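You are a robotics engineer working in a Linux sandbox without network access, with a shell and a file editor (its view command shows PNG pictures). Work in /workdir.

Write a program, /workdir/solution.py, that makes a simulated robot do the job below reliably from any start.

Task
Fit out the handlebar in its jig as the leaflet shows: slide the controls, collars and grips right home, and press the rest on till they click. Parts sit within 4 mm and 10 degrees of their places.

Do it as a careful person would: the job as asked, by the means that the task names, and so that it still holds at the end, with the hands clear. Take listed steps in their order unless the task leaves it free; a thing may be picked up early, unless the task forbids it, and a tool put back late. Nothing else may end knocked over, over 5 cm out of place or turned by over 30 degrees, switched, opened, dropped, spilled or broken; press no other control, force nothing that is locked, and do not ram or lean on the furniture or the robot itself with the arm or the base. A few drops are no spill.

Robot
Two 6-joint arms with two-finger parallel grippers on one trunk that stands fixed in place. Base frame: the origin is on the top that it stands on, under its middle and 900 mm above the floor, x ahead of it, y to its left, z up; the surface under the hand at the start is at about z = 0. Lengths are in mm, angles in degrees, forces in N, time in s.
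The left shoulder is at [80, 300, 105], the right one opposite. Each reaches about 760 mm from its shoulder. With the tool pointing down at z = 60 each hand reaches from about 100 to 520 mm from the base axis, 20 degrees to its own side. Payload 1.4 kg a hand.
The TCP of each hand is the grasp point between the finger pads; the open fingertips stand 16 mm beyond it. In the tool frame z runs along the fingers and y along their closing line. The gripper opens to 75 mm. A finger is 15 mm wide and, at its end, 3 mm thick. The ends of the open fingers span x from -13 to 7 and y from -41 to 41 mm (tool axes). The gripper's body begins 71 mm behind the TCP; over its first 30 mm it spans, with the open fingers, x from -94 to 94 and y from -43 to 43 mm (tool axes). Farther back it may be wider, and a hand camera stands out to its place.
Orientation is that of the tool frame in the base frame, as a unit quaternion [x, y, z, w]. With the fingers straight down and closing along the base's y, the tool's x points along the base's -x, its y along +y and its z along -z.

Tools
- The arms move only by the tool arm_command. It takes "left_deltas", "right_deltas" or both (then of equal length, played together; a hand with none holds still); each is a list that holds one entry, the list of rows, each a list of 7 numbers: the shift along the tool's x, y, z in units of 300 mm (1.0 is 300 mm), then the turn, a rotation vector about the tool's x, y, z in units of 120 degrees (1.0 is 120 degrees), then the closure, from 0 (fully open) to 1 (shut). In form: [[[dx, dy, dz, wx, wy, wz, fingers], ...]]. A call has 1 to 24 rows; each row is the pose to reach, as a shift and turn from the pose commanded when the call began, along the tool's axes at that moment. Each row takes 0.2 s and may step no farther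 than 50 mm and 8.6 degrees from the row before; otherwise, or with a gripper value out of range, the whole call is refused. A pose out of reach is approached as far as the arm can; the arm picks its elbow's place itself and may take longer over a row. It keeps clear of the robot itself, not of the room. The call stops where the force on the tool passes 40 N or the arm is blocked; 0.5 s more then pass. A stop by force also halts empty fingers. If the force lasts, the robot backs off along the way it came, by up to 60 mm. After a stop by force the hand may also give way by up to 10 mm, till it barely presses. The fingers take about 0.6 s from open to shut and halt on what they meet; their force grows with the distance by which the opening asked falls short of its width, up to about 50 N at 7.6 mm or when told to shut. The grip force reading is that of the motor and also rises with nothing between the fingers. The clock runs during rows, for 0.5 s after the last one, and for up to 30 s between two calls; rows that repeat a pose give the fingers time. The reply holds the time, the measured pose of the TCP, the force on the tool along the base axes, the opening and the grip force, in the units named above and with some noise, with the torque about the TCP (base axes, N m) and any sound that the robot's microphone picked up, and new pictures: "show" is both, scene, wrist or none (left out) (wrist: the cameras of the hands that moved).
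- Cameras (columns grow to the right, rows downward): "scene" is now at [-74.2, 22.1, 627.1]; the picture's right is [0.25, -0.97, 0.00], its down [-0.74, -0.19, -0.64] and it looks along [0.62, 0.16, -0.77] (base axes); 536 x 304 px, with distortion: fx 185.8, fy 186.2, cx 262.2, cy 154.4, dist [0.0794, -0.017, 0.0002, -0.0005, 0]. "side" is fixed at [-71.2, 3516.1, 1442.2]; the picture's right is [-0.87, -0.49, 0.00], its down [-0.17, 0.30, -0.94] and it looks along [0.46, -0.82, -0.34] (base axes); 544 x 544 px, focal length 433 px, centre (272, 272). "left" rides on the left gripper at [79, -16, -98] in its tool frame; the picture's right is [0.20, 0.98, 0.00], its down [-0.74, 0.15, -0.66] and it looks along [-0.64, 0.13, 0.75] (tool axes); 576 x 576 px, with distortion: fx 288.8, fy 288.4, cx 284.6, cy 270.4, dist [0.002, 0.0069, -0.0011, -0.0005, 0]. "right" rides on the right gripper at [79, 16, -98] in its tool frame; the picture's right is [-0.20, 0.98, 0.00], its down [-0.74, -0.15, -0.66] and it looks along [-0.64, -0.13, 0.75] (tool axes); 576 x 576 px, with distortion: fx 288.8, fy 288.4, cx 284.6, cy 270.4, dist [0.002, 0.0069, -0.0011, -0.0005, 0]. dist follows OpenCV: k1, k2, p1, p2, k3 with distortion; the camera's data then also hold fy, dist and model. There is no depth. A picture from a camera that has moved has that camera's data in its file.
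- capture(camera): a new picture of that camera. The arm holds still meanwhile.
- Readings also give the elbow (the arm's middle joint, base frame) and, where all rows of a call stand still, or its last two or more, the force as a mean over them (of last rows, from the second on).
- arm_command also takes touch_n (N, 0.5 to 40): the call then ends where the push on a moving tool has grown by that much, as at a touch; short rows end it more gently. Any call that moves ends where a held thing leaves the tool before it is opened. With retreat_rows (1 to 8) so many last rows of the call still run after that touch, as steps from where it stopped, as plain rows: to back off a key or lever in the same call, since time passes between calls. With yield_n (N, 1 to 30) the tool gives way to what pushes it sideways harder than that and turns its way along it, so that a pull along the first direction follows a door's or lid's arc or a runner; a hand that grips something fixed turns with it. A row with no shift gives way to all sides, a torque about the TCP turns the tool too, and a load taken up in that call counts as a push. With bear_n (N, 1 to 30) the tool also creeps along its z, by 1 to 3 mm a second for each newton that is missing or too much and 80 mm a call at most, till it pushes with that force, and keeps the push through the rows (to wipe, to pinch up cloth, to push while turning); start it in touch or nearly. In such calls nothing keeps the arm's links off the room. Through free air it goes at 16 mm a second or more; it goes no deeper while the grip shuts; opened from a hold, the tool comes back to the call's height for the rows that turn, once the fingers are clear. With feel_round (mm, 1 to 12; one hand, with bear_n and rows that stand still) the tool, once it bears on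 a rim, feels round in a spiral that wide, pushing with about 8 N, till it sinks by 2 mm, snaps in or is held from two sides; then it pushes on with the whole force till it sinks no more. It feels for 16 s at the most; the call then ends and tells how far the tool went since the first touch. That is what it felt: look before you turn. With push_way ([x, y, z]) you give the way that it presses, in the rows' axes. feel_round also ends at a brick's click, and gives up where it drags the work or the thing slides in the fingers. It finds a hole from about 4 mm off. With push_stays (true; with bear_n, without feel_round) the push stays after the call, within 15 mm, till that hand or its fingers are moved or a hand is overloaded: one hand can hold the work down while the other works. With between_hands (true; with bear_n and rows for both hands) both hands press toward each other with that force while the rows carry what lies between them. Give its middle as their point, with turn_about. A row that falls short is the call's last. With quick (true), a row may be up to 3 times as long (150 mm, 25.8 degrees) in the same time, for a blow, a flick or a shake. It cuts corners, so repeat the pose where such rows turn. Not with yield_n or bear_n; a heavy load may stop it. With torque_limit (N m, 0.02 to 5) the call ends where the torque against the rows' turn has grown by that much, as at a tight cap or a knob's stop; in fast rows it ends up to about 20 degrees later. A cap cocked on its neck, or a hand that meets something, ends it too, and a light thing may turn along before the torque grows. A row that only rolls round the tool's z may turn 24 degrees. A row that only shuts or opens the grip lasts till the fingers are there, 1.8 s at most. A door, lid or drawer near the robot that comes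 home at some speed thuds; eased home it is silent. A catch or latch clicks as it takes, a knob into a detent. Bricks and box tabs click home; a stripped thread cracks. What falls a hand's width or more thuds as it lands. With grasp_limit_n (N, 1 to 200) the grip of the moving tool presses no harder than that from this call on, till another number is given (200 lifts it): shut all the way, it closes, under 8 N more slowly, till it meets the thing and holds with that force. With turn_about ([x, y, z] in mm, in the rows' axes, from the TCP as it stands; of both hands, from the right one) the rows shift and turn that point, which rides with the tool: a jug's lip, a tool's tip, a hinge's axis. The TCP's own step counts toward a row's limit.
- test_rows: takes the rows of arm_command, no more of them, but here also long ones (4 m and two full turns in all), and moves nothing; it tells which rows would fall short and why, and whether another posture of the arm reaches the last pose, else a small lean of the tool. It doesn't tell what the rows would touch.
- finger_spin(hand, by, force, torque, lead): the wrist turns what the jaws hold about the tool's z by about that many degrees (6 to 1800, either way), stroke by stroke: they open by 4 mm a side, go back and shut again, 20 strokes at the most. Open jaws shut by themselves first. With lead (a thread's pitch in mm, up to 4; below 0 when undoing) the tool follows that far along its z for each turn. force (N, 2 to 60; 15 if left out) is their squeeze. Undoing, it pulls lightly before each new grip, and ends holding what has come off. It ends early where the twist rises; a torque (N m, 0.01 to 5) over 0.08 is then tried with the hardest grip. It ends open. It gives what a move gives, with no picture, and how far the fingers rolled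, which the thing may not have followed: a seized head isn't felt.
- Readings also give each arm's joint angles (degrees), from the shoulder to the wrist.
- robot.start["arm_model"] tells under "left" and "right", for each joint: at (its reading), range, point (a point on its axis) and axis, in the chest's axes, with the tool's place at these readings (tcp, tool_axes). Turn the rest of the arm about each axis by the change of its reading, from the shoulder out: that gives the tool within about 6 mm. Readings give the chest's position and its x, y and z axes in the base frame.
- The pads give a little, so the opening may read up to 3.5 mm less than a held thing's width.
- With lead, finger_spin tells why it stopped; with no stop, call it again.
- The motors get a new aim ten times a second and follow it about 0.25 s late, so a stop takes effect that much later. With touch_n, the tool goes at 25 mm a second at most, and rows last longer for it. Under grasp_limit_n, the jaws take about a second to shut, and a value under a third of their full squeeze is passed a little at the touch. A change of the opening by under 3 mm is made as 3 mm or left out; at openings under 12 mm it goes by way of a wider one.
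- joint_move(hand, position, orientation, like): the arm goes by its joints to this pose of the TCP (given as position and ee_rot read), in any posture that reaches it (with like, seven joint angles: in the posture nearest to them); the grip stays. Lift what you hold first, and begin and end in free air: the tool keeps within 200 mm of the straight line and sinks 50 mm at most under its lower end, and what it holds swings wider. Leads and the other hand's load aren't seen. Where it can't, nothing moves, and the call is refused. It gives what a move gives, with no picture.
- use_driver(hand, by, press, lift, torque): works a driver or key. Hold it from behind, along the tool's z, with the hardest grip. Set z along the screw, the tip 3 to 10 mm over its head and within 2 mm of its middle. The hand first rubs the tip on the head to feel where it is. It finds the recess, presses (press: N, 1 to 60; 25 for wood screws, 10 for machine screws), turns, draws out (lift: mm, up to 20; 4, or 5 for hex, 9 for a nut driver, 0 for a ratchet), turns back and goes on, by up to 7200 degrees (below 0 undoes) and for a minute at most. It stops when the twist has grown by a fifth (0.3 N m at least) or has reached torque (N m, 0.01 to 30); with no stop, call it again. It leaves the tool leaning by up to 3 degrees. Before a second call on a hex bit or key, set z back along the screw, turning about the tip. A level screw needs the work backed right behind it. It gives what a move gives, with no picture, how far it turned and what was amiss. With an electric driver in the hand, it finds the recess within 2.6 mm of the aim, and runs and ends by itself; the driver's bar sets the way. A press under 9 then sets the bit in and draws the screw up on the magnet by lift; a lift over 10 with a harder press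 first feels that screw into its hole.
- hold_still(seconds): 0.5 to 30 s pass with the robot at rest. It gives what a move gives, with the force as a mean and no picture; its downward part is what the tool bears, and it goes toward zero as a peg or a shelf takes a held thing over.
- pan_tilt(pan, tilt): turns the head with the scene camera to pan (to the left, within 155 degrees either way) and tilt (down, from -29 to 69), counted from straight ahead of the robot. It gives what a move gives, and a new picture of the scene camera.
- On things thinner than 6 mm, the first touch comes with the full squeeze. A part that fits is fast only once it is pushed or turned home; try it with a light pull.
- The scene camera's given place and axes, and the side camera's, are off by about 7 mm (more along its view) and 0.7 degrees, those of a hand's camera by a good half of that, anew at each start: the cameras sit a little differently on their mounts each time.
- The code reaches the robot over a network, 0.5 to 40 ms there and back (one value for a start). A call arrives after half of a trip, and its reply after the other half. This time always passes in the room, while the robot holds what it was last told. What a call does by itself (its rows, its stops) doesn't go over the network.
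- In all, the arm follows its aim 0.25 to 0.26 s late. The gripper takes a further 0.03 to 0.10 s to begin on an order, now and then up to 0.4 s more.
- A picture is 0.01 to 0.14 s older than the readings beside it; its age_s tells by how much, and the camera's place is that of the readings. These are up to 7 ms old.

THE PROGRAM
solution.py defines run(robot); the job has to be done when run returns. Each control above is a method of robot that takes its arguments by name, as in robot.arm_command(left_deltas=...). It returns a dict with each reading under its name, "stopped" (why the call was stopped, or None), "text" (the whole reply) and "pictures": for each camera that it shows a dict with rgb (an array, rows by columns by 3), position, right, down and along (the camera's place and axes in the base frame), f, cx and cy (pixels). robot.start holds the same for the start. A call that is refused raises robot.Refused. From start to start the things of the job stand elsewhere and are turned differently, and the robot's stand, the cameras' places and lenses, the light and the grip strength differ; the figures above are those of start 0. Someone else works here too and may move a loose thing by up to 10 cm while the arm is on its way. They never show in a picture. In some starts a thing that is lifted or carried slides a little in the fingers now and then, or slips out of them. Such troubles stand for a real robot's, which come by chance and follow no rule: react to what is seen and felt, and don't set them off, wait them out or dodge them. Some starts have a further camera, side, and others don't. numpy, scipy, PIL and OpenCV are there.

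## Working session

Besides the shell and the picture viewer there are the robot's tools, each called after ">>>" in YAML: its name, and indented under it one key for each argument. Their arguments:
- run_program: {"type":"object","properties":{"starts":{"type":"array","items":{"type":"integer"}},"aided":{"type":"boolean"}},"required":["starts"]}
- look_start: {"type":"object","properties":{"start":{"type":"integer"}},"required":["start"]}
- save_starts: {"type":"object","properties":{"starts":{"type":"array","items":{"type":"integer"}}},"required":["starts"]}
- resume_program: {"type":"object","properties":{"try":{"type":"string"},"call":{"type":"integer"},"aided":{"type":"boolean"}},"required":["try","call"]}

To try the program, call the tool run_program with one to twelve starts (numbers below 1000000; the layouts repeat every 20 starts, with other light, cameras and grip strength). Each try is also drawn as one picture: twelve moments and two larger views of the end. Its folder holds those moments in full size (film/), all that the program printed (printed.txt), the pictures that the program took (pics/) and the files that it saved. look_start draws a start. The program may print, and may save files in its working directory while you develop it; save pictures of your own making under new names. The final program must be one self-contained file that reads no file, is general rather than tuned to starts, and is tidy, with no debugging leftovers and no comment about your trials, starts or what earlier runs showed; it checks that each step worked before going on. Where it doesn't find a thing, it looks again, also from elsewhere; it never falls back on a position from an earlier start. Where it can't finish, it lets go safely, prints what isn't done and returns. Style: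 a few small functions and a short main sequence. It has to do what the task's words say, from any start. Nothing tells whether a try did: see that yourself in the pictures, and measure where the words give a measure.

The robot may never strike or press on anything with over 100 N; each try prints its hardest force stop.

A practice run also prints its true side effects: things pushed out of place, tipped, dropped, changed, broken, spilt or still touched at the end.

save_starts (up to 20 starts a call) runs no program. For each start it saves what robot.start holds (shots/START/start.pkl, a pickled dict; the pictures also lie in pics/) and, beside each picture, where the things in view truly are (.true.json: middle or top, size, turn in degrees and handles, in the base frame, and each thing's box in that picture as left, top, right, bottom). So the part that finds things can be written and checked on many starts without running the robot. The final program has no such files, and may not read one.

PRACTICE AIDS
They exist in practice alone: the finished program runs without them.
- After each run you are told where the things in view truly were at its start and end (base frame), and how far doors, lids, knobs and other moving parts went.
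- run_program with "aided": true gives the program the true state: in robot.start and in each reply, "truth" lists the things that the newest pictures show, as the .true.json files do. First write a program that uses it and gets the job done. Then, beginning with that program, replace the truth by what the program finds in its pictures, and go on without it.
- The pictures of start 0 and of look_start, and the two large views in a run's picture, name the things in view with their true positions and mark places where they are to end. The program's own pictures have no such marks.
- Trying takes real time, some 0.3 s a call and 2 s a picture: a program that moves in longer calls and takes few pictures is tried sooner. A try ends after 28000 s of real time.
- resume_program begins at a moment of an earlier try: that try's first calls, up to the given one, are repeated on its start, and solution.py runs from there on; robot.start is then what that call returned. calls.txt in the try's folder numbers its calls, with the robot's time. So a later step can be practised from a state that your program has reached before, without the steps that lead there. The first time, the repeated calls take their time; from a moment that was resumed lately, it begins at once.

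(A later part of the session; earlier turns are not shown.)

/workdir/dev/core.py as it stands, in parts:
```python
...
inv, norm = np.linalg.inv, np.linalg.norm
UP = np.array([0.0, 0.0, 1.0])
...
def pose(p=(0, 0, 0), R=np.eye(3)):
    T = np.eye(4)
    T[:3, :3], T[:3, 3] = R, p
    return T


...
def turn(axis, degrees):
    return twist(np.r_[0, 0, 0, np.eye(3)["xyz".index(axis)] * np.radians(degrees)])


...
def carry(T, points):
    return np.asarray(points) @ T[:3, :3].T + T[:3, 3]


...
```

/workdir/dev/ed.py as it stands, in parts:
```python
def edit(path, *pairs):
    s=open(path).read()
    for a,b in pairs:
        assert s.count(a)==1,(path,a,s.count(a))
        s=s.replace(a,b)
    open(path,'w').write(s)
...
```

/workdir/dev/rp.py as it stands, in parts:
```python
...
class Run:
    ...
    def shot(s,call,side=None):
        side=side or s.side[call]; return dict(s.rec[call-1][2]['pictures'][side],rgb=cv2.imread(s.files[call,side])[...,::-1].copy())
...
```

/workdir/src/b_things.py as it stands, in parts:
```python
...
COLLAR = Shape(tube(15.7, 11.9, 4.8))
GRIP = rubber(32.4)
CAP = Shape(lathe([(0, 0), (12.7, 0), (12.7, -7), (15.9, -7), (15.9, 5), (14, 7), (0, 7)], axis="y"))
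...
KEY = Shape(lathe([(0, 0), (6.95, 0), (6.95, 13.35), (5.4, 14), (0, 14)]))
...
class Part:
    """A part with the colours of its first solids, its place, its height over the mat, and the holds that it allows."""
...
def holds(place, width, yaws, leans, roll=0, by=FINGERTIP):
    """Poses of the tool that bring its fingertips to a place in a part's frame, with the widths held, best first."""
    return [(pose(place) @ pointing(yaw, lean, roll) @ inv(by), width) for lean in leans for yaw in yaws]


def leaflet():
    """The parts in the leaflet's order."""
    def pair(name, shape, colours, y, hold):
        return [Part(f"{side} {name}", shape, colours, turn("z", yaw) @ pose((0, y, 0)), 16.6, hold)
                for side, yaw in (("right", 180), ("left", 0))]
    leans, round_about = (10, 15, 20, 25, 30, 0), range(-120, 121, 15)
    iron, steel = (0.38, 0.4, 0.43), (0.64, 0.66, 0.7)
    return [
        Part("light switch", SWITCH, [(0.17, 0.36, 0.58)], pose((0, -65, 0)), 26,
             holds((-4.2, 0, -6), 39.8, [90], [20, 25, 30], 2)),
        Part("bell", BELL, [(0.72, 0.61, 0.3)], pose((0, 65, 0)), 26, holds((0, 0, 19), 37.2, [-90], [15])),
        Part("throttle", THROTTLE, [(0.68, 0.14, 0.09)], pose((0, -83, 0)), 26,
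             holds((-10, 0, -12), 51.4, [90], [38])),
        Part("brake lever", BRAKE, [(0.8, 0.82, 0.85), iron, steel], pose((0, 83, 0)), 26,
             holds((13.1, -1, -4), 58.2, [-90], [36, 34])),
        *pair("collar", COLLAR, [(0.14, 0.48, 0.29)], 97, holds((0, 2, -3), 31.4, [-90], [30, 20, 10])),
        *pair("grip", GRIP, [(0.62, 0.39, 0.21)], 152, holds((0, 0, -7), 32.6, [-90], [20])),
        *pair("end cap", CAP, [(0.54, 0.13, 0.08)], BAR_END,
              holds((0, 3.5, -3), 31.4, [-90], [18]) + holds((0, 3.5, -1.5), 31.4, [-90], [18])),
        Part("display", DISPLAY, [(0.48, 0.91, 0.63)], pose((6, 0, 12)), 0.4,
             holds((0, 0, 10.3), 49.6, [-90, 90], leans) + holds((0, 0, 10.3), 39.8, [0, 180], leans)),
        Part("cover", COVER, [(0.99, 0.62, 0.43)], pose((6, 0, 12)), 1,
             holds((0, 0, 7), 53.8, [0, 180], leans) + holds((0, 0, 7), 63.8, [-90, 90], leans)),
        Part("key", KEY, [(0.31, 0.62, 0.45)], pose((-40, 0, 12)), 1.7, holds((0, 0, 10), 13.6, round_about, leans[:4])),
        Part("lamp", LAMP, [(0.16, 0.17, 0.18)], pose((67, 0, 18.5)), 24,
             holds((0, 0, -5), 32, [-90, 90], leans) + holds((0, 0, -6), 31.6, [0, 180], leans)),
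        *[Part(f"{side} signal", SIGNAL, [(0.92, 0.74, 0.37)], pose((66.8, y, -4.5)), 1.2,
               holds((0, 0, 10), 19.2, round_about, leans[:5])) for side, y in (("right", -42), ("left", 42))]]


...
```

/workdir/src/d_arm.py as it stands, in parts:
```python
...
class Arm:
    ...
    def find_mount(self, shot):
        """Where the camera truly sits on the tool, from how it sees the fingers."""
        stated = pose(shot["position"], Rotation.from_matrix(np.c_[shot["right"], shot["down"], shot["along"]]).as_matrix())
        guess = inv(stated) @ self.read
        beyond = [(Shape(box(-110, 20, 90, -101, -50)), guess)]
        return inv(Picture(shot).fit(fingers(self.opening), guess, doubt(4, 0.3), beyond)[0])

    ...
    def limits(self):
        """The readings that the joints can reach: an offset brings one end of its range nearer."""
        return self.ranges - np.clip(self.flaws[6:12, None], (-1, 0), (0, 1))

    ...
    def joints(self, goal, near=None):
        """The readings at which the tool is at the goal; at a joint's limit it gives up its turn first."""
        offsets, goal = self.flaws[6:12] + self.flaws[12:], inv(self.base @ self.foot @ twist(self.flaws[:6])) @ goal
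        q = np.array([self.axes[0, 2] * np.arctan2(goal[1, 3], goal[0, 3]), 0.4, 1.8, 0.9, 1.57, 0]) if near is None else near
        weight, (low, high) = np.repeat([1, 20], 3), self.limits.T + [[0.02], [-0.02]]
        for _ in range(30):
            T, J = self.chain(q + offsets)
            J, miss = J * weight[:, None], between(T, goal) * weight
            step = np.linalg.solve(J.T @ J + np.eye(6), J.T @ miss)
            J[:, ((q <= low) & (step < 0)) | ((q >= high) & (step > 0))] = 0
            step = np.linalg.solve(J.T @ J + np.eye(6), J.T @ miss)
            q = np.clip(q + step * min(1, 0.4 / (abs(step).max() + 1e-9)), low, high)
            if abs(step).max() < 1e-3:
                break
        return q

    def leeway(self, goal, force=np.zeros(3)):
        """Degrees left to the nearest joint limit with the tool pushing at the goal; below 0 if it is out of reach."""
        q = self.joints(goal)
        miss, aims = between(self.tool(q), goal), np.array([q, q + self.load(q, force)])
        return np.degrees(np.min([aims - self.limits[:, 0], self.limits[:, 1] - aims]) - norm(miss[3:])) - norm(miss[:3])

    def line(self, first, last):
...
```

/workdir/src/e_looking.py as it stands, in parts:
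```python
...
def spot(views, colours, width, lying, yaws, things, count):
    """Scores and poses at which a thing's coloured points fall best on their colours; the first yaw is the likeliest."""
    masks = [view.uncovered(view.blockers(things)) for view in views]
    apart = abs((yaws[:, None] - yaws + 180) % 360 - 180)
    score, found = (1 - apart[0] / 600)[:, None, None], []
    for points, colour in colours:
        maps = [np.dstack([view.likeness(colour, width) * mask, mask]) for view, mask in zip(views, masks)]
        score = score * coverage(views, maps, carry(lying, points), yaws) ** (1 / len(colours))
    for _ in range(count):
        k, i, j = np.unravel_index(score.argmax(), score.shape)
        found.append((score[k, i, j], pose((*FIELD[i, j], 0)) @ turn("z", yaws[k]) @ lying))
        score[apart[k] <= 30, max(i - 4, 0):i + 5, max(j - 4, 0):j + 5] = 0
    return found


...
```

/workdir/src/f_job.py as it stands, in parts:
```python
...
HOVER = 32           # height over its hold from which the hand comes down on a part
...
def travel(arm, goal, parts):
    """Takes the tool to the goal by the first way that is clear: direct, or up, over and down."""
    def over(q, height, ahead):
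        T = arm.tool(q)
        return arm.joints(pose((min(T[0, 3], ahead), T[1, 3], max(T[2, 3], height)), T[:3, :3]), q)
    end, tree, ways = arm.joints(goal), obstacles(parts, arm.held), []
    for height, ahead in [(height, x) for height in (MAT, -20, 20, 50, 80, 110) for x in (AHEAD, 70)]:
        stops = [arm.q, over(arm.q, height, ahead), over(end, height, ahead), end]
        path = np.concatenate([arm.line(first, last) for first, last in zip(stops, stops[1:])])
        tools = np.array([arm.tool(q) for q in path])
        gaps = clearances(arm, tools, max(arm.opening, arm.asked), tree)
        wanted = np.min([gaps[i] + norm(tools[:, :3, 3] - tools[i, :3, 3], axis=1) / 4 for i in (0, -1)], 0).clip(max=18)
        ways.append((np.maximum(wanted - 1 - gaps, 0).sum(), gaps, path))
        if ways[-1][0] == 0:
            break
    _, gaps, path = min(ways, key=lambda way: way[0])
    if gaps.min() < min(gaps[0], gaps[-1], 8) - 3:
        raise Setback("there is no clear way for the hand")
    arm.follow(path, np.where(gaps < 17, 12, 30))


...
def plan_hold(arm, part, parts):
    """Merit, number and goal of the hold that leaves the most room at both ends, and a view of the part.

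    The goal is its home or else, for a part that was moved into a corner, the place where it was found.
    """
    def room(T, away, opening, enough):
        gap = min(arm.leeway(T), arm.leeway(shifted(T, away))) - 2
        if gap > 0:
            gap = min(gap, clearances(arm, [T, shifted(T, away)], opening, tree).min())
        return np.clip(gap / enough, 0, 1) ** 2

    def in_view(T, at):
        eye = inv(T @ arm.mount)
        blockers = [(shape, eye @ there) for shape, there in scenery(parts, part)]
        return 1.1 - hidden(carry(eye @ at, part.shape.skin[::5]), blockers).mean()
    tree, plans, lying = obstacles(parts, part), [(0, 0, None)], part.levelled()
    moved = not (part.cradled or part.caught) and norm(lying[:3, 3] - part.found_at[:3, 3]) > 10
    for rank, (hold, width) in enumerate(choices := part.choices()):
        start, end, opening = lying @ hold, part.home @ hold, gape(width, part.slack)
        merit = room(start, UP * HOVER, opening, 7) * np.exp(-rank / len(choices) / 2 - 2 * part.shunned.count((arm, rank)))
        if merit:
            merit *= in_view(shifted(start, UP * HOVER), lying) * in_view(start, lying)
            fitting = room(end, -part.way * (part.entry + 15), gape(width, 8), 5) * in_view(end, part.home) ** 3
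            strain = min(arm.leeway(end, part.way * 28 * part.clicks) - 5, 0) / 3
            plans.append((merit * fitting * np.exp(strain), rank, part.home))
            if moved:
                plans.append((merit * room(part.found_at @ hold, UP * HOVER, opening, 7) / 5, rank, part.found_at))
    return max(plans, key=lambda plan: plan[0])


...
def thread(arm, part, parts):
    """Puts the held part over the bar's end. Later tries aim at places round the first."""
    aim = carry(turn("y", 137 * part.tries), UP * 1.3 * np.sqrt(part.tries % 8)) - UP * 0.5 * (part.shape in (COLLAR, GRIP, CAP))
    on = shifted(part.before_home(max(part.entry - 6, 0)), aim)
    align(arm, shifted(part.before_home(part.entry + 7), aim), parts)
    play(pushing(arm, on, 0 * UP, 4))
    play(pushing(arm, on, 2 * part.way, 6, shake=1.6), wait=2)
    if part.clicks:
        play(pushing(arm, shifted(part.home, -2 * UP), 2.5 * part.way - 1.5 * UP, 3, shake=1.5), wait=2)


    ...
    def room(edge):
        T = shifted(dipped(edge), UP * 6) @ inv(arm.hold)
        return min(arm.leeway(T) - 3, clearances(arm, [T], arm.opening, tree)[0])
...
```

```bash
cd /workdir && ls runs | tail -14; grep -h "PLAN.*brake" runs/020*/log.txt | cut -c1-120 | head -20; cat dev/hooks.py | head -120; cat dev/full.py
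```

```text
019_start62
019_start63
020_start39
020_start46
020_start47
020_start50
020_start64
020_start65
020_start66
020_start67
020_start68
020_start69
020_start70
020_start71
[119] PLAN brake lever left t 272.7 lean 34 yaw [-90, -90] 58.2 merit 0.00 
[110] PLAN brake lever left t 249.5 lean 34 yaw [-90, -90] 58.2 merit 0.01 
[111] PLAN brake lever left t 250.8 lean 36 yaw [-90, -90] 58.2 merit 0.00 
[117] PLAN brake lever left t 263.0 lean 34 yaw [-90, -90] 58.2 merit 0.00 
[118] PLAN brake lever left t 267.2 lean 34 yaw [-90, -90] 58.2 merit 0.00 
[128] PLAN brake lever left t 300.1 lean 36 yaw [-90, -90] 58.2 merit 0.00 
[112] PLAN brake lever left t 252.2 lean 34 yaw [-91, -90] 58.2 merit 0.01 
[116] PLAN brake lever left t 258.1 lean 34 yaw [-90, -90] 58.2 merit 0.00 
[122] PLAN brake lever left t 270.3 lean 34 yaw [-90, -90] 58.2 merit 0.00 
[116] PLAN brake lever left t 274.5 lean 36 yaw [-90, -90] 58.2 merit 0.00 
[120] PLAN brake lever left t 275.5 lean 34 yaw [-90, -90] 58.2 merit 0.00 
[116] PLAN brake lever left t 266.4 lean 34 yaw [-90, -90] 58.2 merit 0.01 


# ================= dev hooks
import pickle, time, traceback
np.set_printoptions(precision=1, suppress=True, linewidth=220)
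LOG = open('log.txt', 'w'); REC = []; FITS = []; CALL = [0]; LAST = {'r': {}}; ARMS = {}; TRUTH = {}
_print = print
def log(*a): _print(f'[{CALL[0]}]', *a, file=LOG, flush=True)
SHAPES = {id(v): k for k, v in list(globals().items()) if isinstance(v, Shape)}; SHAPES.update({id(v): k for k, v in FINGERS.items()})
class Spy:
    def __init__(s, robot): s.robot, s.start, s.Refused = robot, robot.start, robot.Refused
    def __getattr__(s, name):
        def call(**kw):
            CALL[0] += 1
            t = time.time(); r = getattr(s.robot, name)(**kw); LAST['r'] = r; r['wall'] = (t, time.time())
            r['aims'] = {k: (a.aim.copy(), a.sag.copy()) for k, a in ARMS.items()}
            REC.append((name, kw, {k: ({c: {a: b for a, b in p.items() if a != 'rgb'} for c, p in v.items()} if k == 'pictures' else v) for k, v in r.items()}))
            extra = [l for l in r['text'].split('\n') if l.strip() and not l.startswith(('time', 'left_', 'right_', 'chest', 'head pan', 'left joints', 'right joints', 'stops so far'))]
            if extra or name != 'arm_command': log('TEXT', name[:5], ' | '.join(extra)[:130], 'F', r['left_force'], r['right_force'])
            if CALL[0] % 100 == 0: dump()
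            return r
        return call
_init = Arm.__init__
def init(s, robot, side, parts): _init(s, robot, side, parts); ARMS[side] = s
Arm.__init__ = init
_fit = Picture.fit
def fit_(s, group, guess, spread, others):
    out = _fit(s, group, guess, spread, others); nm = lambda g: [(SHAPES.get(id(a), 'GRIP'), T) for a, T in g]
    if not LAST.get('finding'): FITS.append(dict(call=CALL[0], group=nm(group), guess=guess, spread=spread, others=nm(others), out=out))
    return out
Picture.fit = fit_
def v6(T):
    v = between(np.eye(4), T); return np.r_[v[:3], np.degrees(v[3:])]
def truth(part):
    key = part.name.split()[-1]
    c = [t for t in LAST['r'].get('truth') or [] if key in t['name'] and (key not in ('grip', 'display') or t['name'].split()[-1] == key)]
    c.sort(key=lambda t: norm(np.array(t['centre']) - [250, 70, 94] - part.pose[:3, 3]))
    if not c: return ''
    sk = carry(part.pose, part.shape.skin); mid = (sk.min(0) + sk.max(0)) / 2
    return f"true-est {np.array(c[0]['centre']) - [250, 70, 94] - mid} yaw {c[0]['yaw']} tilt {c[0]['tilt']}"
def tell(arm, part, tag):
    qs = ' '.join(('j' if f['group'][0][0] == 'JIG' else '') + '%d' % (100 * f['out'][2]) for f in FITS[-5:] if f['call'] == CALL[0])
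    rel = np.r_[part.pose[:3, 3] - part.home[:3, 3], v6(pose(R=part.pose[:3, :3] @ part.home[:3, :3].T))[3:]]
    log(f"{tag} {part.name} q {qs} rel", rel, 'tcp', carry(inv(part.pose), arm.tool()[:3, 3]), 'f', arm.force, 'op', arm.opening, truth(part))
def wrap(name, after=None, before=None):
    f = globals()[name]
    def g(*a, **k):
        if before: before(*a, **k)
        try: out = f(*a, **k)
        except Setback as e: log('SETBACK in', name, e); raise
        if after: after(out, *a, **k)
        return out
    globals()[name] = g
wrap('see_held', lambda out, arm, *a: tell(arm, arm.held, 'held'))
wrap('see_part', lambda out, arm, part, *a: tell(arm, part, 'seen' if out else 'UNSEEN'))
def found(out, part, *a):
    LAST['finding'] = False
    if not out: return log('MISSING', part.name)
    e = min((part.pose[:2, 3] - np.subtract(v, (250, 70)) for k, v in KNOWN.items() if k == part.name or 'signal' in k and 'signal' in part.name), key=norm)
    log('found', part.name, e, round((heading(part.pose) - heading(part.home) + 180) % 360 - 180))
wrap('find', found, lambda *a: LAST.update(finding=True))
def planned(out, arm, part, parts):
    if not LAST.pop('reach', 0) or not out[0]: return
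    hold, w = part.choices()[out[1]]
    log('PLAN', part.name, arm.side, 't', LAST['r'].get('time'), 'lean', round(np.degrees(np.arccos(-hold[2, 2]))), 'yaw', [round(np.degrees(np.arctan2(-T[0, 1], T[1, 1]))) for T in (part.pose @ hold, out[2] @ hold)], w, 'merit %.2f' % out[0], '' if out[2] is part.home else 'RELAY')
wrap('plan_hold', planned); wrap('reach_for', None, lambda *a: LAST.update(reach=1))
def tried(c, part, view):
    miss, ray = part.pose[:3, 3] - part.before_home(1.3)[:3, 3], unit(part.pose[:3, 3] - view.camera[:3, 3]); side = unit(np.cross(ray, UP))
    if not part.on_bar: log('TRY', part.name, '|', 0, int(c), part.tries, part.heard, '%.1f %.1f %.1f' % (miss @ ray, miss @ side, miss @ np.cross(side, ray)), '| [0. 0.]', truth(part), 'z', part.pose[2, 3].round(1))
wrap('has_caught', tried)
for _n in ('pick', 'thread', 'slide', 'press', 'let_go', 'insert', 'recover', 'survey', 'park', 'inspect', 'put_away', 'back_up', 'straighten', 'lay_down'):
    if _n in globals(): wrap(_n, None, None if _n == 'park' else lambda *a, _n=_n: log('>>', _n))
def print(*a):
    log('PRINT', *a)
    if not str(a[0]).startswith('Setback'): _print(*a)
def dump():
    pickle.dump(dict(rec=REC, fits=FITS), open('rec.pkl', 'wb'))
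KNOWN = {'light switch': (386, 102), 'bell': (378, 212), 'throttle': (320, -200), 'brake lever': (290, 292), 'right collar': (240, -204), 'left collar': (240, 308), 'right grip': (382, -254),
         'left grip': (382, 358), 'right end cap': (240, -252), 'left end cap': (240, 356), 'display': (378, 158), 'cover': (308, -276), 'key': (360, -174), 'lamp': (379, 267), 'right signal': (336, -142), 'left signal': (388, -142)}
main = globals().get('run')
def run(robot):
    t0 = time.process_time()
    try: experiment(Spy(robot))
    except Exception: log(traceback.format_exc()); _print(traceback.format_exc()[-200:])
    log('END cpu', time.process_time() - t0, 'time', LAST['r'].get('time')); dump()
def which(robot): return int(round(robot.start['left_position'][2] * 10 + robot.start['right_position'][2] * 10))
def experiment(robot): main(robot)
```

```bash
cd /workdir && export OMP_NUM_THREADS=1 OPENBLAS_NUM_THREADS=1; cat > /tmp/e1.py <<'EOF'
exec(open('/workdir/dev/ed.py').read())
edit('/workdir/src/b_things.py',
('''        Part("key", KEY, [(0.31, 0.62, 0.45)], pose((-40, 0, 12)), 1.7, holds((0, 0, 10), 13.6, round_about, leans[:4])),''',
'''        Part("key", KEY, [(0.31, 0.62, 0.45)], pose((-40, 0, 12)), 1.7,
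             holds((0, 0, 10), 13.6, round_about, leans[:4])),'''))
edit('/workdir/src/d_arm.py',
('''        stated = pose(shot["position"], Rotation.from_matrix(np.c_[shot["right"], shot["down"], shot["along"]]).as_matrix())
        guess = inv(stated) @ self.read
''','''        axes = Rotation.from_matrix(np.c_[shot["right"], shot["down"], shot["along"]]).as_matrix()
        guess = inv(pose(shot["position"], axes)) @ self.read
'''),
('''        q = np.array([self.axes[0, 2] * np.arctan2(goal[1, 3], goal[0, 3]), 0.4, 1.8, 0.9, 1.57, 0]) if near is None else near
''','''        bearing = self.axes[0, 2] * np.arctan2(goal[1, 3], goal[0, 3])
        q = np.array([bearing, 0.4, 1.8, 0.9, 1.57, 0]) if near is None else near
'''),
('''        return np.degrees(np.min([aims - self.limits[:, 0], self.limits[:, 1] - aims]) - norm(miss[3:])) - norm(miss[:3])
''','''        left = np.min([aims - self.limits[:, 0], self.limits[:, 1] - aims])
        return np.degrees(left - norm(miss[3:])) - norm(miss[:3])
'''))
edit('/workdir/src/e_looking.py',
('''"""Scores and poses at which a thing's coloured points fall best on their colours; the first yaw is the likeliest."""''',
'''"""Scores and poses at which a thing's points fall best on their colours; the first yaw is the likeliest."""'''))
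edit('/workdir/src/f_job.py',
('''        wanted = np.min([gaps[i] + norm(tools[:, :3, 3] - tools[i, :3, 3], axis=1) / 4 for i in (0, -1)], 0).clip(max=18)
        ways.append((np.maximum(wanted - 1 - gaps, 0).sum(), gaps, path))
''','''        wanted = np.min([gaps[i] + norm(tools[:, :3, 3] - tools[i, :3, 3], axis=1) / 4 for i in (0, -1)], 0)
        ways.append((np.maximum(wanted.clip(max=18) - 1 - gaps, 0).sum(), gaps, path))
'''),
('''        merit = room(start, UP * HOVER, opening, 7) * np.exp(-rank / len(choices) / 2 - 2 * part.shunned.count((arm, rank)))
''','''        liking = np.exp(-rank / len(choices) / 2 - 2 * part.shunned.count((arm, rank)))
        merit = liking * room(start, UP * HOVER, opening, 7)
'''),
('''    aim = carry(turn("y", 137 * part.tries), UP * 1.3 * np.sqrt(part.tries % 8)) - UP * 0.5 * (part.shape in (COLLAR, GRIP, CAP))
''','''    aim = carry(turn("y", 137 * part.tries), UP * 1.3 * np.sqrt(part.tries % 8))
    aim -= UP * 0.5 * (part.shape in (COLLAR, GRIP, CAP))
'''))
EOF
python /tmp/e1.py; awk 'length>120{print FILENAME": "FNR}' src/*.py; ./mk.sh full; timeout 500 python dev/smoke.py 2>&1 | tail -5; timeout 300 python dev/sim.py full 0 2>&1 | tail -25
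```

```text
[12] TEXT joint foo F [-0.6, 0.4, 0.7] [-0.5, -0.1, -0.5]
[12] SETBACK in park the hand met something on its way
[12] PRINT Not fitted: light switch, bell, throttle, brake lever, right collar, left collar, right grip, left grip, right end cap, left end cap, display, cover, key, lamp, right signal, left signal
[12] END cpu 0.365092282 time 0.0

t41 n24 PLAN light switch right t None lean 20 yaw [90, 90] 39.8 merit 0.09 
t91 n51 PLAN bell left t None lean 15 yaw [-90, -90] 37.2 merit 0.55 
t136 n78 PLAN throttle right t None lean 38 yaw [90, 90] 51.4 merit 0.66 
t181 n104 PLAN brake lever left t None lean 36 yaw [-90, -90] 58.2 merit 0.00 
t227 n130 PLAN right collar right t None lean 20 yaw [90, 90] 31.4 merit 0.44 
t268 n155 PLAN left collar left t None lean 30 yaw [-90, -90] 31.4 merit 0.06 
t309 n180 PLAN right grip right t None lean 20 yaw [90, 90] 32.6 merit 0.56 
t351 n204 PLAN left grip left t None lean 20 yaw [-90, -90] 32.6 merit 0.56 
t389 n227 PLAN right end cap right t None lean 18 yaw [90, 90] 31.4 merit 1.50 
t415 n241 PLAN left end cap left t None lean 18 yaw [-90, -90] 31.4 merit 0.23 
t481 n278 PLAN display left t None lean 25 yaw [-90, -90] 49.6 merit 0.69 
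t534 n305 PLAN cover right t None lean 20 yaw [0, 0] 53.8 merit 0.70 
t585 n331 PLAN key right t None lean 25 yaw [15, 15] 13.6 merit 0.57 
t644 n360 PLAN lamp left t None lean 20 yaw [-90, -90] 32 merit 0.50 
t697 n387 PLAN right signal right t None lean 10 yaw [75, 75] 19.2 merit 1.34 
t754 n415 PLAN left signal left t None lean 30 yaw [-75, -75] 19.2 merit 0.96 
All parts are fitted.
sim s 839.2 calls 458 cpu 28.91481590270996
```

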